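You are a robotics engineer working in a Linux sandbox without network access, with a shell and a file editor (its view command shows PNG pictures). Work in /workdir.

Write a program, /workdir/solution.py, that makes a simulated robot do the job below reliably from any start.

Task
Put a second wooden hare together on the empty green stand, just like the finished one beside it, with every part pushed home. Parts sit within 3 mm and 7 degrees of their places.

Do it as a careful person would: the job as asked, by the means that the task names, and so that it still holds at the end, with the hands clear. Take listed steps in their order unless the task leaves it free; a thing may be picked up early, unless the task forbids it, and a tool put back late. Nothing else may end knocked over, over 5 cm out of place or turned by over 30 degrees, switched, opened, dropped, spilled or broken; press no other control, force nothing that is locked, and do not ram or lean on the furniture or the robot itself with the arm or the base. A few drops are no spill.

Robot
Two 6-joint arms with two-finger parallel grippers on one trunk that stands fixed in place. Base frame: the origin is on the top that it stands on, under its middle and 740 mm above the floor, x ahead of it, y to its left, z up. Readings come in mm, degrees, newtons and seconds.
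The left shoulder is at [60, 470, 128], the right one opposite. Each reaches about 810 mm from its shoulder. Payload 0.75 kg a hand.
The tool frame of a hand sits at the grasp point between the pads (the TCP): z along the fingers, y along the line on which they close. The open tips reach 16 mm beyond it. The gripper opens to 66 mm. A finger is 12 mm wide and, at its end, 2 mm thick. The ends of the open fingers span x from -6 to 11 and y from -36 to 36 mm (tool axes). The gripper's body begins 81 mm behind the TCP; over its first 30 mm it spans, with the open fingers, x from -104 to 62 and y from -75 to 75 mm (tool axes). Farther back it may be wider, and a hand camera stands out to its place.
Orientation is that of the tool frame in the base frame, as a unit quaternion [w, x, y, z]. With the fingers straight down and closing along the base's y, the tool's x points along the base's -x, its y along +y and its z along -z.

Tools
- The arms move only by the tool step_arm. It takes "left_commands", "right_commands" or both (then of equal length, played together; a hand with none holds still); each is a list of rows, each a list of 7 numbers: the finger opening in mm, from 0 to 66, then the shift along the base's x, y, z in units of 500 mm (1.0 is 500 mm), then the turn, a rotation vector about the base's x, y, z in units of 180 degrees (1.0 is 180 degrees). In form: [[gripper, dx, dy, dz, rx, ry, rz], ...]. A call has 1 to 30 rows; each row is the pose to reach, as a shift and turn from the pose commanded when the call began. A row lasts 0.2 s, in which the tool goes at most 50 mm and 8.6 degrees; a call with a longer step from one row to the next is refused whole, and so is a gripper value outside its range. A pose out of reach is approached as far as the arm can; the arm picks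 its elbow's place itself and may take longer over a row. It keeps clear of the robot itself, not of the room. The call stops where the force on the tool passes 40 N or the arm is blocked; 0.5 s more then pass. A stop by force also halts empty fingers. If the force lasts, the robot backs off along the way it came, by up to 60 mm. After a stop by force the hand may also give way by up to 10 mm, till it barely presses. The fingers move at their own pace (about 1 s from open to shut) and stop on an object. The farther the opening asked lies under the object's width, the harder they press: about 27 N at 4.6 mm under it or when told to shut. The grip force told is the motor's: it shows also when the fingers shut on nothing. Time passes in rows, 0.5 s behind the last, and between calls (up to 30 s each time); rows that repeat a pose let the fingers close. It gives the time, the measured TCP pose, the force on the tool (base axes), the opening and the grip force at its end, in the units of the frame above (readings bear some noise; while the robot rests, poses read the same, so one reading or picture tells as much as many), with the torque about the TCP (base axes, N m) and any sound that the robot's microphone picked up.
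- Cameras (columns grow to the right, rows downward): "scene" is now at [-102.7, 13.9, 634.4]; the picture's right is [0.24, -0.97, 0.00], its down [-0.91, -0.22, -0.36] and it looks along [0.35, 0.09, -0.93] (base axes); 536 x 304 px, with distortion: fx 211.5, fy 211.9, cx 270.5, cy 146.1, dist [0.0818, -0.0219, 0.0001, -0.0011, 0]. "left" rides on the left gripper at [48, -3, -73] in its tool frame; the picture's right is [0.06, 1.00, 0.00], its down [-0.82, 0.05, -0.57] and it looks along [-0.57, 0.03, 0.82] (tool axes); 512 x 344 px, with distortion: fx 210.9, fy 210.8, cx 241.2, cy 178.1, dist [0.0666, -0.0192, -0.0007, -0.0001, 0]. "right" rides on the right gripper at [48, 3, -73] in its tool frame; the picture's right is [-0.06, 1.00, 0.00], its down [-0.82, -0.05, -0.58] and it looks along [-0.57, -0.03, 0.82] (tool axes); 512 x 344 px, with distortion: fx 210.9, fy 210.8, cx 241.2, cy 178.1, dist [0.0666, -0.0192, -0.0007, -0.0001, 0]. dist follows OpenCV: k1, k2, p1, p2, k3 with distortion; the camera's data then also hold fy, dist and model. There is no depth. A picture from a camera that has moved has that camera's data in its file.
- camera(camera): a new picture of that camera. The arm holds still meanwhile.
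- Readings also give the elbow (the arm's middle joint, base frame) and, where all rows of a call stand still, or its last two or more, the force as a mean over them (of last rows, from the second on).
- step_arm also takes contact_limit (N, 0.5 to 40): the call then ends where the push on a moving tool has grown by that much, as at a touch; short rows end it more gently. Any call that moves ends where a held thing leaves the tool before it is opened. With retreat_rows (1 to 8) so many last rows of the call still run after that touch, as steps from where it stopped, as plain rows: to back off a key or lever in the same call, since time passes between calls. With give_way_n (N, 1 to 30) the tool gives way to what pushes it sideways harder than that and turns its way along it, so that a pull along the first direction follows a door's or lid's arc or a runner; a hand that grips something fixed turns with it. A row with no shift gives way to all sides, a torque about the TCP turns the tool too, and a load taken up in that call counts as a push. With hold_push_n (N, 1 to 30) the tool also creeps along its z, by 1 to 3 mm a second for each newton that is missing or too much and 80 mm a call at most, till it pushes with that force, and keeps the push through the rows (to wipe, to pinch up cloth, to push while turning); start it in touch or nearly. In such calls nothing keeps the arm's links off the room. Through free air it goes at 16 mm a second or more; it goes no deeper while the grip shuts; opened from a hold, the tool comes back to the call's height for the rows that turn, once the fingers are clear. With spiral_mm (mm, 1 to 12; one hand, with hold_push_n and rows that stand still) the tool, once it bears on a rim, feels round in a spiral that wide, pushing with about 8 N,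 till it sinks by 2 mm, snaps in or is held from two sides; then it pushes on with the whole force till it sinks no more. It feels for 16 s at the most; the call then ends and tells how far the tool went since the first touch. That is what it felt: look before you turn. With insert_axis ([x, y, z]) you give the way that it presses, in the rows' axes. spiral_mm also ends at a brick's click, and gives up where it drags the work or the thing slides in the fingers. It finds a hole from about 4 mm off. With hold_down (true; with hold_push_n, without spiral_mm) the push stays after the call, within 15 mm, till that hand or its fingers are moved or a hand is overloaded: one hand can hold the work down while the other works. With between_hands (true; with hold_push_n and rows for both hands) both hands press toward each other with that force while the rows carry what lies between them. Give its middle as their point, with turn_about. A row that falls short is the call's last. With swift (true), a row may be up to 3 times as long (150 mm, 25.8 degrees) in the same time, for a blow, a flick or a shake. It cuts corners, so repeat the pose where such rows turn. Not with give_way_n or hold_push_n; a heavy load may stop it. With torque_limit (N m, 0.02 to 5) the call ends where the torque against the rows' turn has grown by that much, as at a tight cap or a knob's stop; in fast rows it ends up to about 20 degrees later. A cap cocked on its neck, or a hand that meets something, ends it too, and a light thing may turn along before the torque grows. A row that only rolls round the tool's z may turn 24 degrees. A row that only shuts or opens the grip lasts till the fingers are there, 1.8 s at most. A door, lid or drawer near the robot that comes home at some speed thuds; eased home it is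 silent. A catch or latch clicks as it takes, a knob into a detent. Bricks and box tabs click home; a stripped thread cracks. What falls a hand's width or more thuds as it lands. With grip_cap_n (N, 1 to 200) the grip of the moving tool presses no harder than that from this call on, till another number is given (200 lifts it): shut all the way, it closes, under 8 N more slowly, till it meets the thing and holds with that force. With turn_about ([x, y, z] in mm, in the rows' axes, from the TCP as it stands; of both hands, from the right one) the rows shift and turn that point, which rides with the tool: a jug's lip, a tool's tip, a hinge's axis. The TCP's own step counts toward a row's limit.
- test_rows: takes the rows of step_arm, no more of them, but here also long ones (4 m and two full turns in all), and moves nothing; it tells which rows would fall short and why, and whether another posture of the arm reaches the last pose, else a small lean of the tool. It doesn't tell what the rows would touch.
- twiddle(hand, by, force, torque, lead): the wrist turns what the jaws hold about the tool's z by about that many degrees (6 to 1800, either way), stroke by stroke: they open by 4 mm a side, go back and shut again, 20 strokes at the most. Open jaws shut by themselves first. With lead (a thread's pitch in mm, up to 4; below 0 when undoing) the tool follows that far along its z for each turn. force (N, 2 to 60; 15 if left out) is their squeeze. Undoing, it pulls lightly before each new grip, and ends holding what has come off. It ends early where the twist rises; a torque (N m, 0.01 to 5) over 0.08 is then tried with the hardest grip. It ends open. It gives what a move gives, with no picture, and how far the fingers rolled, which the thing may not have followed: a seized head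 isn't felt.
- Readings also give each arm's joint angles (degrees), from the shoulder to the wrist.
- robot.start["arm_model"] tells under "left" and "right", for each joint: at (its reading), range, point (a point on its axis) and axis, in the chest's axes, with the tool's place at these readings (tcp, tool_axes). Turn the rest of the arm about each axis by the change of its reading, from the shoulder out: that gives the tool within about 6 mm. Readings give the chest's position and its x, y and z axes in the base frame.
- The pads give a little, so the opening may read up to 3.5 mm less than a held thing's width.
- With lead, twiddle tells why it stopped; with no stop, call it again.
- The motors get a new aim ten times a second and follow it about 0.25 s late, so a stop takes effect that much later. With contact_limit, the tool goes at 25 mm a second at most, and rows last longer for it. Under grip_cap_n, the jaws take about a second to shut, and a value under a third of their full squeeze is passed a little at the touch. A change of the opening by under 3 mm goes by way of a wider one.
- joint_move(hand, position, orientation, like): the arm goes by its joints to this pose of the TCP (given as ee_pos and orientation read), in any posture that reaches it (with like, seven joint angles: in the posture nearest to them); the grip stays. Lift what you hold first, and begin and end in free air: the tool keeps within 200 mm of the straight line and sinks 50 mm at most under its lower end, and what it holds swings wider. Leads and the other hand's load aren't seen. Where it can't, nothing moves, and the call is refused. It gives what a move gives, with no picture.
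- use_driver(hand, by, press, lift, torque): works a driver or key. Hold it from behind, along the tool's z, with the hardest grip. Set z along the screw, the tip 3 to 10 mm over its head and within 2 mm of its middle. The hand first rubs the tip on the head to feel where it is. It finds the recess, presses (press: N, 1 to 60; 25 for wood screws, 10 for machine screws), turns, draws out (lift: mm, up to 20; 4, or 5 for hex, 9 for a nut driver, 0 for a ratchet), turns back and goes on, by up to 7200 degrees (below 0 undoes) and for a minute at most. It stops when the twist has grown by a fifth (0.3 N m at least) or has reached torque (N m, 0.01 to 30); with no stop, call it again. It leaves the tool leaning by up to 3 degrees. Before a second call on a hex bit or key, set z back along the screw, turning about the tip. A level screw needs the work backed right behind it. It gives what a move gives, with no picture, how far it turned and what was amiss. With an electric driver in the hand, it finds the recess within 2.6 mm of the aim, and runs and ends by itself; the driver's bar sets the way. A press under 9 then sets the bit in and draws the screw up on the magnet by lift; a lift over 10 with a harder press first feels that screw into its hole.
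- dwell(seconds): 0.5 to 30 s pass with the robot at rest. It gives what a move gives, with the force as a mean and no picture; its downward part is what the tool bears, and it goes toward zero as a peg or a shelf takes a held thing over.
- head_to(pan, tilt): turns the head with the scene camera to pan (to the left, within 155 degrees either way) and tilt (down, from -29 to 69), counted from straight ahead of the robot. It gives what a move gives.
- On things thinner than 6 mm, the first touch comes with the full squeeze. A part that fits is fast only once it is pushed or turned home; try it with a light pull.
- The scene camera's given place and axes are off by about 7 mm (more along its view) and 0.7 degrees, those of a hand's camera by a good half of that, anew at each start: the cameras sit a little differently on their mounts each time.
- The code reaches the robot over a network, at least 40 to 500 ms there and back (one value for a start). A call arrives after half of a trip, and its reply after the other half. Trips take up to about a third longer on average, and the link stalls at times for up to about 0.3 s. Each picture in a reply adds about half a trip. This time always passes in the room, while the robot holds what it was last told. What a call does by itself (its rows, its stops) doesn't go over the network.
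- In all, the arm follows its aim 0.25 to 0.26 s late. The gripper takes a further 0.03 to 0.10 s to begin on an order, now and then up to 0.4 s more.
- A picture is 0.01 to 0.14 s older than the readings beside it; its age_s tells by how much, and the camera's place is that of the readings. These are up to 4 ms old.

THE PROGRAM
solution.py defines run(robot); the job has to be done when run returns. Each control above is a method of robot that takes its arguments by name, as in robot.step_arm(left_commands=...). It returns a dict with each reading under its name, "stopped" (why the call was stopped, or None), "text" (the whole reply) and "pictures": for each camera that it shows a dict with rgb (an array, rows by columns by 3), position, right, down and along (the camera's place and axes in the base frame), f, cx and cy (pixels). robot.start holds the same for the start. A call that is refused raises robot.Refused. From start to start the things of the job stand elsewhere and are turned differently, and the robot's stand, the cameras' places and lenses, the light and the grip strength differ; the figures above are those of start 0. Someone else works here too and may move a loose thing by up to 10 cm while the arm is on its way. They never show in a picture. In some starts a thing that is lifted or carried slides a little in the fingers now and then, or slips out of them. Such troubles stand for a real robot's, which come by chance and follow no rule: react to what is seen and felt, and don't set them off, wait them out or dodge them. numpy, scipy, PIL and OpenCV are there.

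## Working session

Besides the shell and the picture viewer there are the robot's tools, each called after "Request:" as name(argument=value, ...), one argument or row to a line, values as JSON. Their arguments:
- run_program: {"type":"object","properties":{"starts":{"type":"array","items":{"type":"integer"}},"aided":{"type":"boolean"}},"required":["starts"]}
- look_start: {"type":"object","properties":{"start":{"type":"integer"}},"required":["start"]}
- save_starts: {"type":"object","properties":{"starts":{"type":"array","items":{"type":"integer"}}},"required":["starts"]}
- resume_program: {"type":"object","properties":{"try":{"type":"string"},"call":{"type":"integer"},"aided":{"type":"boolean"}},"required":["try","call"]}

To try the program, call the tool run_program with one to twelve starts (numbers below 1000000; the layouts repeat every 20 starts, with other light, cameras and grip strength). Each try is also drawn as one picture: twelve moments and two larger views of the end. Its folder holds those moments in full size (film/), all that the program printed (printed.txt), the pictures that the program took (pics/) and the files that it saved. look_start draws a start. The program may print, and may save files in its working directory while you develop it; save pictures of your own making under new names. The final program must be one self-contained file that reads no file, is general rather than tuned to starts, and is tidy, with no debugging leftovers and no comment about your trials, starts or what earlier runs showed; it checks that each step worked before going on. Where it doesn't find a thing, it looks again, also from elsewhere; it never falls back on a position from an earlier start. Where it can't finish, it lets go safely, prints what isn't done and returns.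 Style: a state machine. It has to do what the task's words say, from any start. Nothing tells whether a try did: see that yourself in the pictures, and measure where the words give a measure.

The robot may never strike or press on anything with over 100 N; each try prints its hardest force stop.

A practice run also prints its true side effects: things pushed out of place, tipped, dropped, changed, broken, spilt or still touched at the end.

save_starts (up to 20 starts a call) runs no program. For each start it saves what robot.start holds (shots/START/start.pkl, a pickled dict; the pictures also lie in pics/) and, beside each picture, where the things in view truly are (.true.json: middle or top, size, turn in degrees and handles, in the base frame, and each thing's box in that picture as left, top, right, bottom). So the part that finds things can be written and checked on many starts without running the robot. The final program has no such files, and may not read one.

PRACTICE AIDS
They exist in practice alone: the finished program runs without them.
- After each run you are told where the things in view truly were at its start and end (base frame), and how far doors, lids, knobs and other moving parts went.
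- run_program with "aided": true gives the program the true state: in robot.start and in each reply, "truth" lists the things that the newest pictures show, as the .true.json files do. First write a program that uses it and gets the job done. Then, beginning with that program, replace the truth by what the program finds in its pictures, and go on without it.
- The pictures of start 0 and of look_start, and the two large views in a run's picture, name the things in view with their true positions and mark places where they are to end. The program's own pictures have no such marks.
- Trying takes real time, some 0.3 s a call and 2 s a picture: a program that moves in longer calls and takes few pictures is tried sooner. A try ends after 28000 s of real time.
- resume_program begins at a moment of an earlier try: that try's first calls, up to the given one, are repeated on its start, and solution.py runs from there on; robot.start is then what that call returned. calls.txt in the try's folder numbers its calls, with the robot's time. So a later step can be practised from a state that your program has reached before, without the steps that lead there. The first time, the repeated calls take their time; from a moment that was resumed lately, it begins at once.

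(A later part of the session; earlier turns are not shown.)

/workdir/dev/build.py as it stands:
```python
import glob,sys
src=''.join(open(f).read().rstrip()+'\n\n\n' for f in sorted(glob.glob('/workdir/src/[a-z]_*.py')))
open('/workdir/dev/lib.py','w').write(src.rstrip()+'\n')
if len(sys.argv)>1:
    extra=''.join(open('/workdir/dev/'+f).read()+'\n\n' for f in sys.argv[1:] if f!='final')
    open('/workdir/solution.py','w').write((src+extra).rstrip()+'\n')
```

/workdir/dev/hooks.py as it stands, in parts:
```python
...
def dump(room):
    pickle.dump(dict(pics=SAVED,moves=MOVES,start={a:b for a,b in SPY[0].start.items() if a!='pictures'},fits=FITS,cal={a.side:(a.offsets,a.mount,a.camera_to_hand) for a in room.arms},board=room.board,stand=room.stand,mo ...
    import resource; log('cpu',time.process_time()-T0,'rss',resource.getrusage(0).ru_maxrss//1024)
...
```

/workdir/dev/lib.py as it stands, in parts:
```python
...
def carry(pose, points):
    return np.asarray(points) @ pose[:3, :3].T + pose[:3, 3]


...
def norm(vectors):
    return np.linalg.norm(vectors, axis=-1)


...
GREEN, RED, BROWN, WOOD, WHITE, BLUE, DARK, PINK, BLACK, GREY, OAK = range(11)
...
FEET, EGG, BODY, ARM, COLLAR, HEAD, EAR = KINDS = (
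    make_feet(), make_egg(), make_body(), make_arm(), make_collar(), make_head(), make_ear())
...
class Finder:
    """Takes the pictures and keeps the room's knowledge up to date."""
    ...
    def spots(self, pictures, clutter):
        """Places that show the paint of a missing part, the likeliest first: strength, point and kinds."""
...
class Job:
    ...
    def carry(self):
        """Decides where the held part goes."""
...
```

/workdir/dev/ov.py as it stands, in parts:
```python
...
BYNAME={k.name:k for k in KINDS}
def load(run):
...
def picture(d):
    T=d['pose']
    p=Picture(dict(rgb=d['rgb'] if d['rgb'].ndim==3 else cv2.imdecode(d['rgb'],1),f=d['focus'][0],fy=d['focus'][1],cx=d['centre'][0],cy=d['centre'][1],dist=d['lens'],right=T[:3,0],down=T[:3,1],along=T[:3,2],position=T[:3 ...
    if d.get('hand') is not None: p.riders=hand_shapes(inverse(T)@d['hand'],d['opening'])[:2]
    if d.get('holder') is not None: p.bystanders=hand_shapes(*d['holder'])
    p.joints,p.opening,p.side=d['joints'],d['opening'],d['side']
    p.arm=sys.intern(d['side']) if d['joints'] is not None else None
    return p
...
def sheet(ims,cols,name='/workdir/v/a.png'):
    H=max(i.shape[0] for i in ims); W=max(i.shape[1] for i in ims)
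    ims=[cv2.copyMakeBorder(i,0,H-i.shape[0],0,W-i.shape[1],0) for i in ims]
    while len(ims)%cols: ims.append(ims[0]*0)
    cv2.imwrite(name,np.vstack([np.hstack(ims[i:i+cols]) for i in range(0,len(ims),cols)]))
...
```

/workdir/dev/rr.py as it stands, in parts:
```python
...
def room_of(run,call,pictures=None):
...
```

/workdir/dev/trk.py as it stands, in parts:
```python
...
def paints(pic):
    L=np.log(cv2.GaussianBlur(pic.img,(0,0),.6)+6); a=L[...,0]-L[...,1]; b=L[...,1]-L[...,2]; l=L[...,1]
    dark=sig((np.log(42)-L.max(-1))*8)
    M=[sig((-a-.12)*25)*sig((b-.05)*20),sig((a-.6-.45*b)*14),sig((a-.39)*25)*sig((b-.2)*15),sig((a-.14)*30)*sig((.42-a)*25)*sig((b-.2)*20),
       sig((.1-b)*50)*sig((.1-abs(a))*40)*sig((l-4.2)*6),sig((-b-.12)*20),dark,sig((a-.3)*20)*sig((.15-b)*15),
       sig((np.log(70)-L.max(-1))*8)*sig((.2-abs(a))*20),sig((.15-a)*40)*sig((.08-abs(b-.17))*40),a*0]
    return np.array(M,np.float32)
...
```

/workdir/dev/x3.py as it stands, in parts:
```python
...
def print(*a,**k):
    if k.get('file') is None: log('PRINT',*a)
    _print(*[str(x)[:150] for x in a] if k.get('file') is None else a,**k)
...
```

```bash
cd /workdir/dev; cat lg.sh sm.py show.sh; cut -c1-210 ../runs/026_start28/log.txt | grep -v '   hare\|thread\|joint base' | head -150
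```

```text
#!/bin/bash
# condensed log
grep -E "==|->|PRINT|STOPPED|SOUND|identify|judge|stock|False|Trace|Error|sight out|grip" /workdir/runs/$1/log.txt | awk '/sight out/{s=s" "$4; next} {if(s!=""){print "      outs:" s; s=""} print}' | cut -c1-${2:-150}
"""python sm.py RUN... : one line per insertion"""
import sys,re,glob
for run in sys.argv[1:]:
  for f in sorted(glob.glob(f'/workdir/runs/{run}*/log.txt')):
    print('---',f.split('/')[-2]); line=''; state=''; last=None
    for l in open(f):
        m=re.match(r'\[(\d+)\] == (\w+) t=\S+ cpu=\S+ ?(\w*)',l)
        if m:
            if state=='enter' and last: line+=f' {last[0]:.1f}({last[1]:.1f})'+('' if m[2]=='push_home' else 'x')
            state=m[2]
            if state=='pick': print(line) if line else 0; line=f' [{m[1]}] {m[3]}'
            elif state in('set_down','let_go','examine','review','recover'): line+=' '+state
            elif state=='approach': line+=' A'
            continue
        m=re.search(r'sight out (\S+) aside \[(.*?)\]',l)
        if m: last=float(m[1]),sum(float(x)**2 for x in m[2].split())**.5
        m=re.search(r'judge \w+ \d out (\S+) (\S+)/',l)
        if m and state in('check','examine'): line+=f' J{m[1]}/{m[2]}'
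        if 'PRINT' in l: line+=' !'+l.split('PRINT')[1].strip().replace('Setback: ','')[:34]
        if 'loose False' in l: line+=' gone'
        m=re.search(r' hare \[(.*?)\]',l)
        if m and state not in('examine','review','press'):
            v=[float(x) for x in m[1].split()]
            if (v[0]**2+v[1]**2)**.5>5 or abs(v[5])>3: line+=f' <{state[:4]} {v[0]:.0f},{v[1]:.0f},{v[5]:.0f}>'
    print(line[:600])
show () 
{ 
    awk -v a=$2 -v b=$3 '{match($0,/^\[[0-9]+\]/); n=substr($0,2,RLENGTH-2)+0; if(n>=a&&n<=b) print}' ../runs/$1/log.txt | sed 's/  */ /g' | cut -c1-${4:-135}
}
[0] == survey t=0 cpu=0 
[55]    identify ear at [147. 182.  40.] [148.1 181.   18.3] h-0.6 t0.7 0.70/110 pic[20, 21] 2.0s
[55]   inspect True
[60]    identify ear at [147. 130.  40.] [146.9 130.2  17.9] h179.5 t1.0 0.57/103 pic[22, 23] 1.7s
[60]   inspect True
[66]    identify egg at [60. 84. 12.] [61.9 83.5 10.1] h118.4 t0.9 0.43/327 pic[24, 25] 3.3s
[66]   inspect True
[70]    identify body at [ 308. -292.   12.] [ 326.8 -261.2   18. ] h-23.8 t89.8 0.18/317 pic[26, 27] 4.8s
[70]    identify arm at [ 308. -292.   12.] [ 303.1 -283.4   10.8] h-138.7 t68.9 0.19/134 pic[26, 27] 1.9s
[70]    identify head at [ 308. -292.   12.] [ 311.2 -302.1    0.3] h-124.9 t0.2 0.58/281 pic[26, 27] 3.8s
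[70]   inspect True
[74]    identify collar at [ 144. -324.   12.] [ 152.9 -313.6    8.7] h-170.6 t18.0 0.67/168 pic[28, 29] 1.9s
[74]   inspect True
[78]    identify body at [ 60. -12.  12.] [82.6 55.7 26.6] h-34.6 t87.8 0.09/318 pic[30, 31] 4.7s
[78]    identify arm at [ 60. -12.  12.] [ 49.2 -19.5   7.3] h-13.6 t88.4 0.47/147 pic[30, 31] 1.8s
[78]   inspect True
[83]    identify body at [328.  12.  12.] [275.1  33.5  29.1] h59.5 t88.1 0.06/281 pic[32, 33] 4.7s
[83]    identify arm at [328.  12.  12.] [330.4   6.4  30.6] h19.4 t0.8 0.61/139 pic[32, 33] 1.9s
[83]   inspect True
[87]    identify feet at [116. 256.  18.] [113.9 309.3   5.7] h-88.0 t14.1 0.30/211 pic[34, 35] 2.5s
[87]    identify propped feet [113.4 301.7  15.8] h-88.7 t156.8 0.30/209 pic[34, 35] True 8.3s
[87]   inspect True
[93]    identify body at [ 216. -124.   18.] [161.7 -70.1  37.6] h41.8 t96.3 0.11/279 pic[36, 37] 3.2s
[93]   inspect False
[93]   stand [186.4  21.1   0. ] h-0.3 t0.0 board [191.6  21.9   0. ] h-0.3 t0.0 model [187.7 283.6   0. ] h-0.3 t0.0 [array([ 0.67,  0.06,  0.28, -1.61,  0.22,  0.47]), array([-1.04, -0.55,  0.24,  2.65,  1.6 
[93] == choose t=276 cpu=117 
[96]   stock pic 38 lost [('arm', array([ 60., -19.,   7.]))] missing ['body', 'arm']
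[101]    identify body at [188. -88.  18.] [169.7 -91.4   5.7] h-162.0 t0.2 0.65/373 pic[39, 40] 4.3s
[101]    identify arm at [188. -88.  18.] [186.3 -90.1  36.7] h-114.1 t8.3 0.19/133 pic[39, 40] 1.4s
[101]   inspect True
[106]    identify arm at [ 68. -12.  12.] [ 48.3 -19.4   8.6] h73.7 t88.8 0.37/140 pic[41, 42] 1.7s
[106]    identify propped arm [ 48.3 -19.3   8.6] h74.9 t88.9 0.37/140 pic[41, 42] True 5.2s
[106]   inspect True
[106] == choose t=318 cpu=160 
[109]   stock pic 43 lost [('arm', array([ 59., -19.,   8.]))] missing ['arm']
[114]    identify arm at [ 68. -12.  12.] [ 48.2 -19.4   8. ] h46.3 t88.5 0.37/140 pic[44, 45] 2.3s
[114]    identify propped arm [ 48.2 -19.4   8. ] h45.9 t88.5 0.37/140 pic[44, 45] True 6.1s
[114]   inspect True
[114] == choose t=370 cpu=198 
[117]   stock pic 46 lost [('arm', array([ 59., -19.,   8.]))] missing ['arm']
[122]    identify arm at [ 68. -12.  12.] [ 48.  -19.4   8.4] h38.5 t88.5 0.37/140 pic[47, 48] 2.0s
[122]    identify propped arm [ 48.  -19.4   8.4] h38.5 t88.5 0.37/140 pic[47, 48] True 5.2s
[122]   inspect True
[122] == choose t=422 cpu=235 
[125]   stock pic 49 lost [('arm', array([ 59., -19.,   8.]))] missing ['arm']
[130]    identify arm at [ 68. -12.  12.] [ 48.  -19.1   8.5] h50.9 t88.8 0.37/140 pic[50, 51] 2.3s
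[130]    identify propped arm [ 48.  -19.1   8.5] h51.1 t88.8 0.37/140 pic[50, 51] True 5.3s
[130]   inspect True
[130]   -> egg [61.9 83.5 10.1] h118.4 t0.9 left w 26 open 44 cost 0.0 0.0 z [-0.51  0.   -0.86]
[130] == pick t=474 cpu=247 egg
[134]    loose True [ 0.72  0.18  0.85 -0.32  0.13  0.04] 0.48/213 pic[52]
[136]    loose True [-0.57  0.34 -0.66  0.21 -0.2  -0.36] 0.50/240 pic[53]
[140]    creep left -0.0 strain [0. 0. 0.] calls 4 F [-0.4  1.5  1.8]
[141]    grip 0.0 -> 23.7
[143]    peg -14.5 0.25/52 now 13.3 true [12.0]
[143]    held [-0.1   0.07 -0.24  7.72  0.46 12.28] 0.58/250 pic[54] w23.7 0.3s
[143] == carry t=506 cpu=250 egg
[143]   -> (0, 90) False
[143] == approach t=506 cpu=250 egg
[145]    watcher (array([-104., -181.,  129.]), 'own', array([ 86., -21.,  88.])) 2.0s
[147]    peg 0.5 0.37/68 now 0.5 true [-1.0]
[147]    held [ 0.13 -0.01 -0.03 -0.18  0.46 -0.47] 0.60/316 pic[56, 55] w23.7 0.5s
[147]   sight out 30.16 aside [ 1.53 -0.79  0.  ] turn [-0.56 -0.11  0.26]
[147] == line_up t=516 cpu=253 egg
[150]    peg -1.0 0.40/72 now -0.6 true [-1.0]
[150]    held [-0.02 -0.03  0.14  0.67  0.24  0.76] 0.60/322 pic[58, 57] w23.7 0.6s
[150]   sight out 25.83 aside [-1.92 -0.39  0.  ] turn [-0.14  0.09 -0.77]
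[150] == enter t=518 cpu=254 egg
[156]    peg 0.0 0.38/75 now -0.5 true [-1.0]
[156]    held [ 0.01 -0.    0.12  0.    0.34  0.  ] 0.59/321 pic[60, 59] w23.7 0.5s
[156]   sight out 15.57 aside [-1.49 -1.18  0.  ] turn [-0.04 -1.01 -0.36]
[171]    peg 0.0 0.38/75 now -0.0 true [-1.0]
[171]    held [-0.08 -0.04  0.11  0.06  0.01 -0.04] 0.59/322 pic[62, 61] w23.7 0.1s
[171]   sight out 10.65 aside [-0.46  1.39  0.  ] turn [-0.02 -0.26 -0.03]
[179]    peg 0.0 0.38/75 now -0.1 true [-1.0]
[179]    held [ 0.19  0.1  -0.09 -0.19  0.56  0.12] 0.59/289 pic[64, 63] w23.7 0.1s
[179]   sight out 4.43 aside [ 0.13 -0.59  0.  ] turn [-0.75 -0.84 -0.43]
[179] == push_home t=541 cpu=256 egg
[183]    creep left 1.3 strain [-0.02 -0.03 -5.27] calls 4 F [-0.8  1.5  7.4]
[185]    peg 0.0 0.38/75 now 0.6 true [0.0]
[185]    held [ 0.01  0.   -0.07 -0.02  0.02  0.01] 0.60/279 pic[66, 65] w23.7 0.1s
[185]   sight out -0.22 aside [-0.13 -0.5   0.  ] turn [ 0.46  0.33 -0.06]
[187]    grip 39.7 -> 39.8
[188] == check t=550 cpu=257 egg
[190]    judge egg 0 out -0.20 0.52/302 pic[68, 67] 0.2s
[190] == choose t=550 cpu=257 
[190] == review t=550 cpu=257 
[203]    judge egg 0 out -0.15 0.43/488 pic[69, 70, 71, 72] 0.3s
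[203] == finish t=586 cpu=263 
[204] PRINT Not done: feet not fitted, body not fitted, arm not fitted, arm not fitted, collar not fitted, head not fitted, ear not fitted, ear not fitted
[204] cpu 262.921124502 rss 250
```

View /workdir/runs/026_start28/film.png

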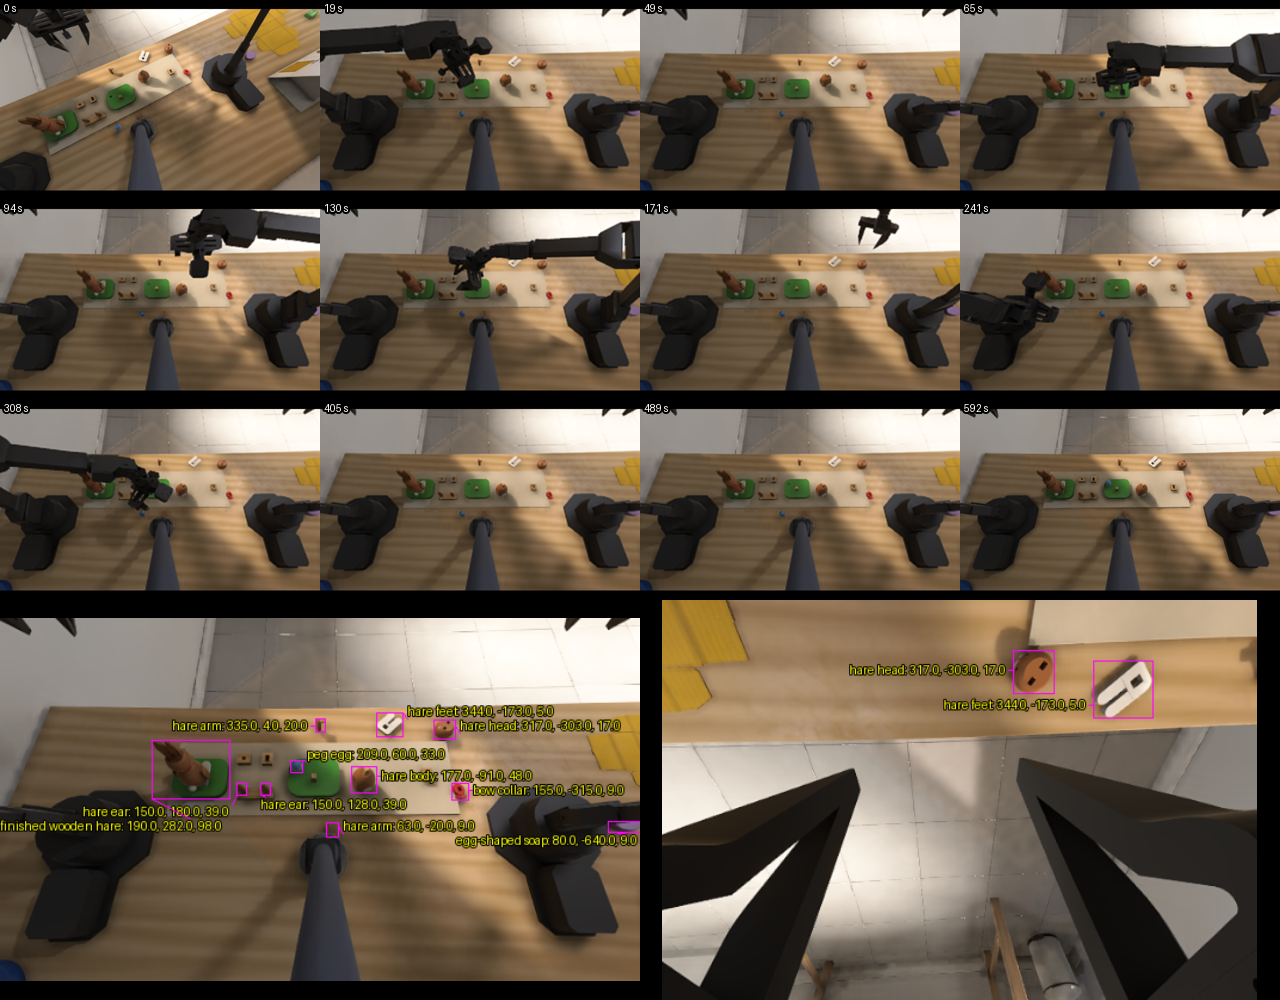

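```bash
cd /workdir/dev; cat ../src/d_vision.py | grep -v '^    "[A-Za-z0-9+/]\{60\}' | cut -c1-170 | sed -n 1,350p | awk 'NR<12 || NR>30'; cat ov.py
```

```text
# ---------------------------------------------------------------- vision

Outline = namedtuple("Outline", "points pixels normals inner outer ends")
Fit = namedtuple("Fit", "pose score information count")
BOARD_TINT = np.array([0.08, 0.12])
# A small network that tells paints apart. Each row is a unit: the weights of its five colour terms, then its vote for each paint.
PAINT_WEIGHTS = np.array([
    [-0.48, 0.30, 0.65, 0.48, -0.33, 1.28, -0.65, -0.13, 0.12, -0.88, -2.23, 4.24, -1.86, -1.59, 1.74, -0.04],
    [3.19, -2.48, -2.42, -0.35, 0.05, 0.96, 0.63, 0.51, -1.80, 1.30, -0.64, -0.54, -0.73, 0.08, 2.69, -2.45],
    [0.58, 2.15, -1.27, 0.35, -1.39, -0.21, -0.12, -0.06, 0.24, -0.80, -0.44, -0.98, 0.19, -0.08, 0.62, 1.65],
    [2.33, -4.56, 2.17, 0.09, -0.11, -0.49, -0.45, -1.47, 1.55, 0.11, -0.61, -0.84, -1.37, 0.39, 0.96, 2.21],
        axes = Rotation.from_matrix(np.c_[data["right"], data["down"], data["along"]])
        self.pose = frame(axes.as_matrix(), data["position"])
        self.arm, self.riders, self.bystanders = None, [], []
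        self.balance(tint)

    def colours(self):
        """Red against green, green against blue, and brightness, all as logarithms."""
        red, green, blue = np.log(cv2.GaussianBlur(self.image, (0, 0), 0.6) + 8).transpose(2, 0, 1)
        return red - green, green - blue, (red + green + blue) / 3

    def balance(self, tint):
        """Works out how likely each paint is at each pixel, from 0 to 255, given the tint that the grey board has."""
        a, b, light = self.colours()
        cast = np.float32(tint - BOARD_TINT)
        local = light - cv2.blur(light, (55, 55))
        terms = np.array([np.ones_like(a), (a - cast[0]) * 4, (b - cast[1]) * 4, (light - 4.4) * 1.5, local * 3])
        units = np.tanh(np.tensordot(PAINT_WEIGHTS[:, :5], terms, 1))
        self.paints = np.uint8(255 * softmax(np.tensordot(PAINT_WEIGHTS[:, 5:].T, units, 1), axis=0))

    def project(self, points):
        """Pixels of points given in the camera's frame."""
        k1, k2, p1, p2, k3 = self.lens
        x, y = points[..., 0] / points[..., 2], points[..., 1] / points[..., 2]
        r = np.minimum(x * x + y * y, 2.6)
        gain = 1 + r * (k1 + r * (k2 + r * k3))
        u = x * gain + 2 * p1 * x * y + p2 * (r + 2 * x * x)
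        v = y * gain + p1 * (r + 2 * y * y) + 2 * p2 * x * y
        return np.stack([u, v], -1) * self.focus + self.centre

    def pixels(self, points):
        local = carry(inverse(self.pose), points)
        local[..., 2] = np.maximum(local[..., 2], 5)
        return self.project(local)

    def rays(self, pixels):
        pixels = np.asarray(pixels, float)
        rays = np.concatenate([(pixels - self.centre) / self.focus, np.ones_like(pixels[..., :1])], -1)
        for _ in range(6):
            rays[..., :2] -= (self.project(rays) - pixels) / self.focus
        return rays @ self.pose[:3, :3].T

    def on_level(self, pixels, z):
        rays, eye = self.rays(pixels), self.pose[:3, 3]
        return eye + rays * (z - eye[2]) / np.minimum(rays[..., 2:], -1e-3)

    def blockers(self):
        """The parts of the robot that may hide something."""
        return [(shape, self.pose @ pose) for shape, pose in self.riders] + self.bystanders

    def holds(self, pixels, margin=3):
        return ((pixels > margin) & (pixels < self.size - 1 - margin)).all(-1)


def sample(image, pixels):
    pixels = pixels.astype(np.float32)
    return cv2.remap(image, pixels[..., 0], pixels[..., 1], cv2.INTER_CUBIC, borderMode=cv2.BORDER_REPLICATE)


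def ray_depth(piece, eye, targets):
    """Where the rays from eye enter a convex piece: 1 is at the target, inf is a miss."""
    result = np.full(len(targets), np.inf)
    rays = targets - eye
    near = norm(np.cross(unit(rays), piece.middle - eye)) < piece.radius
    if near.any():
        slope = rays[near] @ piece.planes[:, :3].T
        where = -(piece.planes[:, :3] @ eye + piece.planes[:, 3]) / np.where(slope == 0, 1e-9, slope)
        first = np.where(slope < 0, where, -np.inf).max(1)
        last = np.where(slope >= 0, where, np.inf).min(1)
        result[near] = np.where((first < last) & (last > 0), first, np.inf)
    return result


def walk(corners, local, pixels, usable, spacing):
    """Even samples round a loop: its two corners, the blend of them and the outward normal."""
    following = np.roll(corners, -1)
    a, b = pixels[corners], pixels[following]
    lengths = norm(b - a) + 1e-9
    marks = np.r_[0, np.cumsum(lengths)]
    count = int(min(marks[-1] / spacing, 400)) + 1
    along = (np.arange(count) + 0.5) * marks[-1] / count
    side = np.searchsorted(marks, along) - 1
    share = (along - marks[side]) / lengths[side]
    first, second = corners[side], following[side]
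    blend = share * local[first, 2] / (share * local[first, 2] + (1 - share) * local[second, 2])
    winding = np.sign(np.sum(a[:, 0] * b[:, 1] - a[:, 1] * b[:, 0]))
    normals = (b - a)[side, ::-1] * [winding, -winding] / lengths[side, None]
    return np.c_[first, second, blend, normals][usable[first] & usable[second] & (marks[-1] > 6)]


def outline(picture, shape, pose, others=(), spacing=2.0):
    """Samples on those edges of the shape that the picture should show."""
    to_camera = inverse(picture.pose) @ pose
    eye = inverse(to_camera)[:3, 3]
    local = carry(to_camera, shape.points)
    usable = local[:, 2] > 8
    local[:, 2] = np.maximum(local[:, 2], 8)
    pixels = picture.project(local)
    flat = (local[:, :2] / local[:, 2:]).astype(np.float32)
    loops = []
    for index, piece in enumerate(shape.pieces):
        hull = cv2.convexHull(flat[piece.corners], returnPoints=False)[:, 0]
        loops.append((piece.corners[hull], index, piece.paint, -1))
    for mark in shape.marks:
        facing = np.sum(unit(eye - shape.points[mark.corners]) * mark.normals, 1) > 0.25
        usable[mark.corners] &= facing
        if facing.any():
            loops.append((mark.corners, mark.piece, mark.paint, shape.pieces[mark.piece].paint))
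    rows = [walk(loop[0], local, pixels, usable, spacing) for loop in loops]
    owner, inner, outer = np.repeat([loop[1:] for loop in loops], [len(r) for r in rows], 0).T
    rows = np.vstack(rows)
    ends, blend, normals = rows[:, :2].astype(int), rows[:, 2:3], rows[:, 3:]
    points = shape.points[ends[:, 0]] * (1 - blend) + shape.points[ends[:, 1]] * blend
    local = carry(to_camera, points)
    pixels = picture.project(local)
    keep = picture.holds(pixels) & (norm(local[:, :2]) < 1.5 * local[:, 2])

    beside = carry(picture.pose, local + level(normals, 0) * local[:, 2:] * 0.8 / picture.focus[0])
    limit = 1 - 1.5 / norm(local)
    behind = np.where(outer >= 0, -np.inf, np.inf)
    for number, (thing, place) in enumerate([(shape, pose), *others, *picture.blockers()]):
        if number and thing is shape and place is pose:
            continue
        back = inverse(place)
        eye, targets = carry(back, picture.pose[:3, 3]), carry(back, beside)
        if not np.any(norm(np.cross(unit(targets - eye), thing.middle - eye)) < thing.radius):
            continue
        for index, piece in enumerate(thing.pieces):
            depth = ray_depth(piece, eye, targets)
            if number == 0:
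                depth[owner == index] = np.inf
            keep &= depth > limit
            nearer = depth < behind
            behind[nearer], outer[nearer] = depth[nearer], piece.paint
    keep &= outer != inner
    return Outline(points[keep], pixels[keep], normals[keep], inner[keep], outer[keep], rows[keep, :3])


def find_edges(picture, edges, reach):
    """How far outside each sample the picture's edge lies, and how convincing it is."""
    steps = np.arange(-reach - 3, reach + 3.01, 0.5)
    across = edges.pixels[:, None] + steps[:, None] * edges.normals[:, None]
    tangents = edges.normals[:, None, ::-1] * [1, -1]
    colours = sum(sample(picture.image, across + k * tangents) for k in (-0.8, 0, 0.8)) / 3
    slope = 2 * norm(gaussian_filter1d(colours, 1.2, axis=1, order=1))
    contrast = slope / (gaussian_filter1d(colours.mean(2), 2, axis=1) + 25)
    inside = np.zeros(slope.shape)
    for paints, weight in ((edges.inner, 1.0), (edges.outer, -0.7)):
        for paint in np.unique(paints[paints >= 0]):
            inside[paints == paint] += weight / 255 * sample(picture.paints[paint], across[paints == paint])
    inside = uniform_filter1d(inside, 4, axis=1)
    quality = np.zeros(slope.shape)
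    quality[:, 4:-4] = np.clip(0.2 + inside[:, :-8] - inside[:, 8:], 0.02, 1)
    quality[:, 1:-1] *= (slope[:, 1:-1] > slope[:, :-2]) & (slope[:, 1:-1] >= slope[:, 2:])
    quality *= contrast / (contrast + 0.08) * (np.abs(steps) <= reach)
    best = np.argmax(quality * np.exp(-0.5 * (steps / reach) ** 2), 1).clip(1, len(steps) - 2)
    before, peak, after = (slope[np.arange(len(best)), best + k] for k in (-1, 0, 1))
    fine = np.clip((before - after) / np.minimum(before - 2 * peak + after, -1e-6), -2, 2)
    return steps[best] + fine / 4, quality[np.arange(len(best)), best]


def leverage(picture, edges, pose, pivot):
    """Pixels by which each edge sample moves outward for each component of a nudge."""
    points = carry(pose, edges.points)
    local = carry(inverse(picture.pose), points)
    normals = edges.normals * picture.focus
    pull = np.c_[normals, -np.sum(normals * local[:, :2], 1) / local[:, 2]] / local[:, 2:]
    pull = pull @ picture.pose[:3, :3].T
    return np.c_[pull, np.radians(np.cross(points - carry(pose, pivot), pull))]


def stiffness(spread, axes=np.eye(4)):
    """Information matrix of a pose known to within spread, along and about the given axes."""
    basis = np.kron(np.eye(2), axes[:3, :3])
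    return basis @ np.diag(np.array(spread, float) ** -2) @ basis.T


def loosened(information, spread):
    """What is left of an information matrix under a further doubt of this spread."""
    return np.linalg.inv(np.linalg.inv(information) + np.diag(np.square(spread)))


def doubt(picture, reference):
    """Information matrix of a picture's pose against that of another: nearby postures agree best."""
    same_arm = picture.arm is not None and picture.arm is reference.arm
    spread = min(1.8, 0.05 + 0.015 * np.abs(picture.joints - reference.joints).sum()) if same_arm else 1.8
    return stiffness(spread * np.array([1, 1, 1, 0.2, 0.2, 0.2]))


def fit_together(pictures, guesses, others=(), reaches=(6, 4, 2.5, 1.5)):
    """Draws the edges of some shapes onto those of the pictures.

    A guess is a shape, a pose and a prior that holds it near that pose. The last picture is taken to be
    where it says; the others may be a little off.
    """
    shapes, expected, priors = zip(*guesses)
    count, pivot = len(shapes), carry(expected[0], shapes[0].middle)
    prior = block_diag(*priors, *(doubt(picture, pictures[-1]) for picture in pictures[:-1]))
    state, poses = np.zeros((count + len(pictures), 6)), list(expected)
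    for reach in reaches:
        rows = []
        for slot, picture in enumerate(pictures, count):
            error = nudge(np.eye(4), state[slot], pivot)
            placed = [(shape, error @ pose) for shape, pose in zip(shapes, poses)]
            for index, (shape, pose) in enumerate(placed):
                edges = outline(picture, shape, pose, [*placed, *others])
                lever = np.zeros((len(edges.points), *state.shape))
                if len(lever):
                    lever[:, index] = leverage(picture, edges, pose, shape.middle)
                    lever[:, slot] = leverage(picture, edges, pose, carry(inverse(pose), pivot))
                    rows.append(np.c_[lever[:, :-1].reshape(len(lever), -1), *find_edges(picture, edges, reach),
                                      np.full(len(lever), index)])
        if sum(map(len, rows)) < 12:
            return [Fit(pose, 0.0, prior, 0) for _, pose, prior in guesses]
        rows = np.vstack(rows)
        lever, (offsets, quality, owner) = rows[:, :-3], rows[:, -3:].T
        step, scale = np.zeros(len(prior)), max(0.35, reach / 4)
        for power in (1, 1, 2, 2, 2):
            weights = quality / (1 + ((offsets - lever @ step) / scale) ** 2) ** power / (2 * scale) ** 2
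            information = lever.T @ (lever * weights[:, None])
            step = np.linalg.solve(information + prior, lever.T @ (weights * offsets) - prior @ state[:-1].ravel())
        state[:-1] += step.reshape(-1, 6)
        poses = [nudge(pose, change, shape.middle) for pose, change, shape in zip(expected, state, shapes)]
    merit = quality * np.exp(-0.5 * ((offsets - lever @ step) / 0.7) ** 2)
    counts = np.bincount(owner.astype(int), minlength=count)
    return [Fit(poses[k], merit[owner == k].sum() / max(counts[k], 1), (information + prior)[6 * k:, 6 * k:][:6, :6], counts[k])
            for k in range(count)]


def fit(pictures, shape, pose, prior, others=(), reaches=(6, 4, 2.5, 1.5)):
    return fit_together(pictures, [(shape, pose, prior)], others, reaches)[0]


def best_fit(pictures, shape, poses, prior, others=(), reaches=(6, 4, 2.5, 1.5, 1.5)):
    return max((fit(pictures, shape, pose, prior, others, reaches) for pose in poses), key=evidence)


def evidence(found):
    """Edges that were found count for a fit, and edges that are missing against it."""
    return found.count * (found.score - 0.25)


def grid(reach, step):
    """Level offsets within reach."""
    steps = np.arange(-(reach // step), reach // step + 1) * step
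    offsets = level(np.stack(np.meshgrid(steps, steps), -1).reshape(-1, 2), 0)
    return offsets[norm(offsets) <= reach]


def cloud(reach, step):
    """Offsets within reach, in all directions."""
    offsets = np.vstack([grid(reach, step) + k * step * Z for k in range(-int(reach / step), int(reach / step) + 1)])
    return offsets[norm(offsets) <= reach]


def slide(pictures, shape, pose, offsets, others=(), band=2.0):
    """Shifts a pose to where the paints change across its outline as they should. Returns merit and pose."""
    middle = carry(pose, shape.middle)
    merit = np.zeros(len(offsets))
    for picture in pictures:
        edges = outline(picture, shape, pose, others, 3.0)
        moved = picture.pixels(carry(pose, edges.points) + offsets[:, None])
        depth = max(1.2, band * picture.focus[0] / norm(middle - picture.pose[:3, 3]))
        for side in (1, -1):
            u, v = (moved - side * depth * edges.normals).round().clip(0, picture.size - 1).astype(int).transpose(2, 0, 1)
            merit += side / 255 * picture.paints[edges.inner, v, u].sum(1)
        merit -= 0.25 * len(edges.inner)
    return merit.max(), shift(*offsets[merit.argmax()]) @ pose


def shortlist(pictures, shape, poses, offsets, count, others=(), band=2.0):
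    """Those poses that match the paints best, each slid to its best offset."""
    ranked = sorted((slide(pictures, shape, pose, offsets, others, band) for pose in poses), key=itemgetter(0), reverse=True)
    return [pose for _, pose in ranked[:count]]


def board_tint(pictures, board):
    """The tint with which a camera shows the grey board."""
    spots = carry(board, grid(330, 15) * [0.25, 1, 0] + [0, 0, BOARD_TOP])
    tints = []
    for picture in pictures:
        pixels = picture.pixels(spots)
        u, v = pixels[picture.holds(pixels)].astype(int).T
        a, b, light = (colour[v, u] for colour in picture.colours())
        tints.append(np.c_[a, b][(light > 4.4) & (np.abs(a - BOARD_TINT[0]) < 0.2)])
    tints = np.vstack(tints)
    return np.median(tints, 0) if len(tints) > 50 else BOARD_TINT


def triangulate(pictures, paint, near, size):
    """The point in space, near a given one, at which all pictures show a patch of this paint and size."""
    points = near + np.vstack([grid(40, 4) + height * Z for height in range(-12, 70, 4)])
    votes = 1
    for picture in pictures:
        blur = size / 2 * picture.focus[0] / norm(near - picture.pose[:3, 3])
        votes = votes * sample(gaussian_filter(np.float32(picture.paints[paint]), blur), picture.pixels(points)[None])[0]
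    return points[votes.argmax()]


def cover(picture, things):
    """A mask of the pixels that these things take up, leaving out flat ground."""
    mask = np.zeros(picture.image.shape[:2], np.uint8)
    for shape, pose in things:
        points = carry(pose, shape.points)
        pixels, ahead = picture.pixels(points).clip(-9000, 9000), carry(inverse(picture.pose), points)[:, 2] > 5
        for piece in shape.pieces:
            if piece.paint not in (GREEN, GREY) and ahead[piece.corners].any():
                cv2.fillConvexPoly(mask, cv2.convexHull(np.int32(pixels[piece.corners].round())), 1)
    return mask


def vote(pictures, paints, points, known):
    """For each paint, how much of it the pictures show at each point of a field, where no known thing is in the way."""
    votes, voters = 0, 0.3
    for picture in pictures:
        pixels = picture.pixels(points)
        free = 1 - cv2.dilate(cover(picture, known + picture.blockers()), np.ones((5, 5)))
        weight = picture.holds(pixels) * sample(np.float32(free), pixels).clip(0, 1)
        votes = votes + weight / 255 * np.array([sample(picture.paints[paint], pixels) for paint in paints])
        voters = voters + weight
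    return votes / voters
from lib import *
import pickle,sys,glob
np.set_printoptions(suppress=True,linewidth=200,precision=2)
BYNAME={k.name:k for k in KINDS}
def load(run):
    D=pickle.load(open(glob.glob(f'/workdir/runs/{run}/dump.pkl')[0],'rb'))
    if 'tint' not in D['pics'][-1]:
      for side in ('left','right','scene'):
        mine=[d for d in D['pics'][2:22] if d['side']==side]
        t=board_tint([picture(d) for d in mine[-5:]],D['board']) if mine else BOARD_TINT
        for d in D['pics']:
            if d['side']==side: d['tint']=t
    return D
def picture(d):
    T=d['pose']
    p=Picture(dict(rgb=d['rgb'] if d['rgb'].ndim==3 else cv2.imdecode(d['rgb'],1),f=d['focus'][0],fy=d['focus'][1],cx=d['centre'][0],cy=d['centre'][1],dist=d['lens'],right=T[:3,0],down=T[:3,1],along=T[:3,2],position=T[:3,3]),d.get('tint',BOARD_TINT))
    if d.get('hand') is not None: p.riders=hand_shapes(inverse(T)@d['hand'],d['opening'])[:2]
    if d.get('holder') is not None: p.bystanders=hand_shapes(*d['holder'])
    p.joints,p.opening,p.side=d['joints'],d['opening'],d['side']
    p.arm=sys.intern(d['side']) if d['joints'] is not None else None
    return p
def shape_of(name):
    if name in BYNAME: return BYNAME[name].shape
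    if name=='stand': return STAND
    if name=='board': return BOARD
    if name=='model': return FINISHED_HARE
    if isinstance(name,tuple): return assembly([(BYNAME[k],n) for k,n in name])
    order=[(k,s) for k in KINDS for s in k.seats]
    return joined([(STAND,np.eye(4))]+[(k.shape,s) for k,s in order[:int(name)]])
def draw(p,items,size=380,text='',box=None,gain=1.,lines=True):
    O=[outline(p,s,T,items,1.5) for s,T in items]
    if box is None:
        k=min(items,key=lambda i:i[0].radius); uv=p.pixels(carry(k[1],k[0].points)); c=(uv.min(0)+uv.max(0))/2; h=min((uv.max(0)-uv.min(0)).max()/2+25,170); box=(c[0]-h,c[1]-h,c[0]+h,c[1]+h)
    sc=size/(box[2]-box[0]); A=np.array([[-sc,0,box[2]*sc],[0,-sc,box[3]*sc]])
    im=cv2.warpAffine(np.clip(p.image[:,:,::-1]*gain,0,255).astype(np.uint8),A,(size,int(round(sc*(box[3]-box[1])))),flags=cv2.INTER_CUBIC)
    if lines:
      for o,col in zip(O,[(255,255,0)]+[(0,255,255)]*30):
        for u in o.pixels@A[:,:2].T+A[:,2]: cv2.circle(im,(int(u[0]*8),int(u[1]*8)),5,col,-1,cv2.LINE_AA,3)
    cv2.putText(im,text,(3,14),0,.45,(0,255,0),1); return im
def sheet(ims,cols,name='/workdir/v/a.png'):
    H=max(i.shape[0] for i in ims); W=max(i.shape[1] for i in ims)
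    ims=[cv2.copyMakeBorder(i,0,H-i.shape[0],0,W-i.shape[1],0) for i in ims]
    while len(ims)%cols: ims.append(ims[0]*0)
    cv2.imwrite(name,np.vstack([np.hstack(ims[i:i+cols]) for i in range(0,len(ims),cols)]))
if __name__=='__main__':
    ims=[]; full=False
    for a in sys.argv[2:]:
        if '_' in a: D=load(a); continue
        full=a.endswith('f'); bare=a.endswith('b'); i=int(a.rstrip('fb')); p=picture(D['pics'][i])
        F={}
        for f in D['fits']:
            if f['pics'] and i in f['pics'] and f['pose'] is not None: F[f['tag']+str(f['name'])]=f
        F=list(F.values())[::-1]
        items=[(shape_of(f['name']),f['pose']) for f in F]
        ims.append(draw(p,items,512 if full or not F else 380,f'{i} '+' '.join(f"{f['tag']} {f['score']:.2f}" for f in F),(0,0,512,344) if full or not F else None,lines=not bare))
    sheet(ims,int(sys.argv[1]))
```

```bash
cd /workdir/dev; export OMP_NUM_THREADS=1; python build.py; cat > sp1.py <<'E'
from rr import *
run=sys.argv[1]; D,room=room_of(run,86); room.loose=[p for p in room.loose if p.kind is not FEET]
room.stand=D['stand']
F=Finder(None,room)
idx=[i for i,d in enumerate(D['pics']) if 2<=i<20]
pics=[picture(D['pics'][i]) for i in idx]; print([(i,p.side,D['pics'][i]['tint'].round(2)) for i,p in zip(idx,pics)][::6])
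for s in F.spots(pics,0)[:12]: print(round(s[0],2),s[1].round(),[k.name for k in s[2]])
ims=[]
for i in map(int,sys.argv[2:]):
    p=picture(D['pics'][i]); a=cv2.resize(p.image[:,:,::-1].astype(np.uint8),(400,270)); b=cv2.resize(cv2.cvtColor(p.paints[WHITE],cv2.COLOR_GRAY2BGR),(400,270)); ims+=[a,b]
sheet(ims,4)
E
python sp1.py 026_start28 19 34 35 15 6 13
```

```text
[(2, 'scene', array([0.12, 0.19], dtype=float32)), (8, 'left', array([0.07, 0.18], dtype=float32)), (14, 'right', array([0.12, 0.18], dtype=float32))]
0.54 [ 332. -328.   12.] ['body']
0.51 [116. 256.  18.] ['feet']
0.5 [ 224. -120.   18.] ['body']
0.41 [ 336. -152.   12.] ['feet']
0.4 [ 328. -172.   12.] ['feet']
0.38 [ 32. -12.  12.] ['feet']
0.29 [  0. -40.  12.] ['feet']
0.23 [408. 452.  12.] ['feet']
0.23 [404. 376.  12.] ['feet']
0.23 [404. 404.  12.] ['feet']
0.23 [408. 328.  12.] ['feet']
0.21 [ 420. -480.   12.] ['feet']
```

View /workdir/v/a.png

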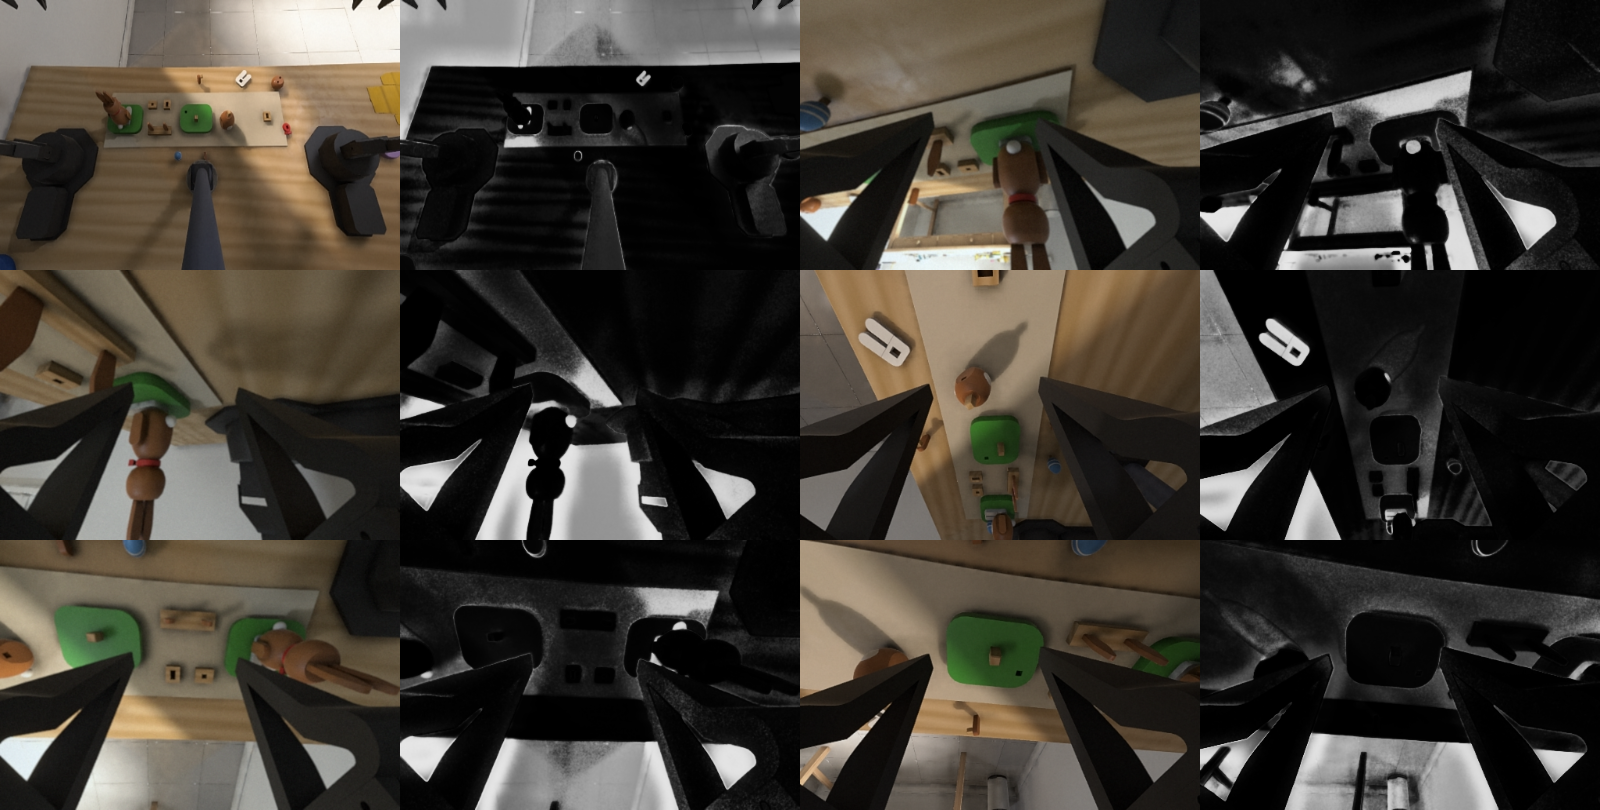

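```bash
cd /workdir/dev; export OMP_NUM_THREADS=1; cat > sc1.py <<'E'
from ov import *
NAMES={'hare feet':FEET,'hare body':BODY,'hare arm':ARM,'bow collar':COLLAR,'hare head':HEAD,'hare ear':EAR,'peg egg':EGG}
R={}
for f in sorted(glob.glob('/workdir/runs/02[06]_start*/dump.pkl')):
    D=pickle.load(open(f,'rb')); groups={}
    for e in D['fits']:
        if e['tag'] in('id',): groups.setdefault(e['call'],[]).append(e)
    for c,g in groups.items():
        e=max(g,key=lambda e:e['count']*(e['score']-.25)); k=BYNAME[e['name']]; m=carry(e['pose'],k.shape.middle)
        T=[t for i in e['pics'] for t in D['pics'][i]['truth'] or [] if NAMES.get(t['name']) is k]
        ok=any(norm(np.array(t['centre'])[:2]-m[:2])<14 for t in T)
        R.setdefault((k.name,ok),[]).append(round(float(e['score']),2))
for k in sorted(R): print(k,sorted(R[k]))
E
python sc1.py; python sm.py 026_start23 026_start32 026_start27 026_start20
```

```text
('arm', False) [0.02, 0.07, 0.07, 0.07, 0.07, 0.07, 0.07, 0.07, 0.09, 0.17]
('arm', True) [0.29, 0.29, 0.3, 0.3, 0.3, 0.3, 0.3, 0.31, 0.31, 0.31, 0.31, 0.32, 0.33, 0.33, 0.34, 0.34, 0.35, 0.37, 0.37, 0.37, 0.37, 0.39, 0.41, 0.42, 0.43, 0.43, 0.45, 0.45, 0.46, 0.47, 0.47, 0.47, 0.48, 0.5, 0.51, 0.54, 0.56, 0.56, 0.57, 0.58, 0.6, 0.61, 0.61, 0.61, 0.61, 0.62, 0.62, 0.63, 0.63, 0.63, 0.64, 0.64, 0.65, 0.65, 0.65, 0.67, 0.67, 0.69, 0.69, 0.69, 0.69, 0.72, 0.73, 0.74]
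('body', False) [0.11]
('body', True) [0.44, 0.45, 0.45, 0.46, 0.5, 0.5, 0.52, 0.52, 0.52, 0.53, 0.53, 0.57, 0.57, 0.58, 0.58, 0.59, 0.6, 0.6, 0.61, 0.61, 0.65]
('collar', True) [0.55, 0.63, 0.64, 0.64, 0.64, 0.64, 0.64, 0.67, 0.67, 0.68, 0.69, 0.69, 0.69, 0.69, 0.7, 0.71, 0.71, 0.72, 0.73, 0.78]
('ear', False) [0.06, 0.06, 0.06, 0.06, 0.07, 0.07, 0.15, 0.16, 0.16, 0.17, 0.18, 0.19, 0.33, 0.35]
('ear', True) [0.45, 0.56, 0.57, 0.61, 0.61, 0.62, 0.62, 0.62, 0.63, 0.63, 0.64, 0.64, 0.64, 0.65, 0.65, 0.65, 0.65, 0.65, 0.66, 0.66, 0.67, 0.67, 0.67, 0.68, 0.68, 0.68, 0.68, 0.68, 0.68, 0.69, 0.69, 0.69, 0.69, 0.69, 0.69, 0.69, 0.69, 0.7, 0.7, 0.7, 0.7, 0.7, 0.71, 0.71, 0.71, 0.71, 0.72, 0.72, 0.72, 0.72, 0.72, 0.73, 0.73, 0.75, 0.76]
('egg', False) [0.03, 0.05, 0.09]
('egg', True) [0.3, 0.33, 0.36, 0.36, 0.38, 0.4, 0.4, 0.42, 0.43, 0.44, 0.45, 0.45, 0.46, 0.48, 0.48, 0.49, 0.49, 0.5, 0.5, 0.53, 0.54]
('feet', False) [0.05, 0.1, 0.11, 0.3]
('feet', True) [0.43, 0.43, 0.48, 0.48, 0.48, 0.48, 0.49, 0.5, 0.5, 0.5, 0.51, 0.51, 0.51, 0.52, 0.56, 0.56, 0.57, 0.59, 0.62, 0.63]
('head', True) [0.33, 0.47, 0.49, 0.51, 0.52, 0.53, 0.53, 0.54, 0.54, 0.56, 0.57, 0.58, 0.58, 0.6, 0.61, 0.62, 0.62, 0.63, 0.64]
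--- 026_start23
 [110] feet A 21.1(0.3) J0.40/0.67
 [175] egg A 5.7(0.7) J-0.25/0.57
 [228] body set_down let_go
 [258] body set_down let_go
 [286] body A 9.6(0.8) J0.19/0.51
 [344] arm !the fingers did not get round the  recover
 [356] arm !the fingers did not get round the  recover
 [374] arm !the fingers did not get round the  recover
 [386] arm !stopped in row 18 (right hand): th recover
 [391] arm !the fingers did not get round the  recover
 [403] arm !stopped in row 15 (right hand): th recover
 [408] arm !the fingers did not get round the  recover
 [420] arm !stopped in row 18 (right hand): th recover
 [425] arm !the fingers did not get round the  recover
 [437] arm !the fingers did not get round the  recover
 [459] arm !the fingers did not get round the  recover
 [471] arm !stopped in row 17 (right hand): th recover
 [476] arm !the fingers did not get round the  recover
 [488] arm !stopped in row 2 (right hand): the recover
 [495] arm set_down let_go
 [523] arm set_down let_go
 [550] collar A 14.5(0.4) J-0.05/0.52
 [611] head A 4.0(0.7) J0.19/0.64
 [670] ear A 2.1(1.1) J0.01/0.68
 [740] ear A 3.6(0.7) J-0.18/0.59 review !Not done: arm not fitted, arm not 
--- 026_start32
 [103] feet A 20.8(0.7) J0.31/0.65
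 [165] egg A 3.9(0.4) J-0.14/0.62
 [220] body set_down let_go
 [249] body A 12.1(0.5) J0.67/0.56
 [303] arm A 11.4(2.8)x <ente 1,5,-1> 11.5(2.6)x 11.5(3.6)x <ente 5,5,6> 11.8(5.0)x 6.8(0.3) J0.70/0.65
 [484] arm A 6.1(0.3) J0.40/0.66
 [540] collar A 15.3(0.5) J0.13/0.59
 [596] head A 7.1(0.5) J0.36/0.62
 [653] ear A 5.2(0.4) J-0.32/0.76
 [714] ear A 6.2(0.6) J0.07/0.64 review review !The hare is complete.
--- 026_start27
 [108] feet A 20.5(0.5) J0.30/0.68
 [204] egg A 3.2(0.8) J-0.23/0.64
 [300] body A 12.1(0.4) J0.21/0.56
 [359] arm A 6.8(0.7) J0.34/0.59
 [441] arm A 11.7(2.9)x 11.7(3.6)x 11.7(2.2)x 11.6(2.9)x 10.7(0.4)x 6.5(0.4) J0.36/0.68
 [662] collar A 15.3(1.3) J-0.02/0.61
 [736] head A 6.6(0.3) J0.07/0.71
 [793] ear A 5.5(0.6) J-0.30/0.68
 [854] ear !the grip missed the ear recover
 [874] ear A 5.8(1.0) J0.07/0.74 review review review !The hare is complete.
--- 026_start20
 [168] feet A 19.1(0.4) J0.23/0.63
 [244] egg A 4.1(0.5) J-0.14/0.62
 [318] body set_down let_go
 [356] body A 12.2(0.1) J0.22/0.58
 [474] arm A 6.4(0.3) J1.24/0.51
 [581] arm A 9.1(0.2) J0.77/0.73
 [659] collar A 14.2(0.0) J0.22/0.58 !stopped in row 7 (left hand): the  recover
 [719] head A 6.4(0.8) J0.10/0.66
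 [820] ear A 5.9(0.7) J-0.34/0.74
 [915] ear A 6.0(0.5) J0.03/0.77 review review !The hare is complete.
```

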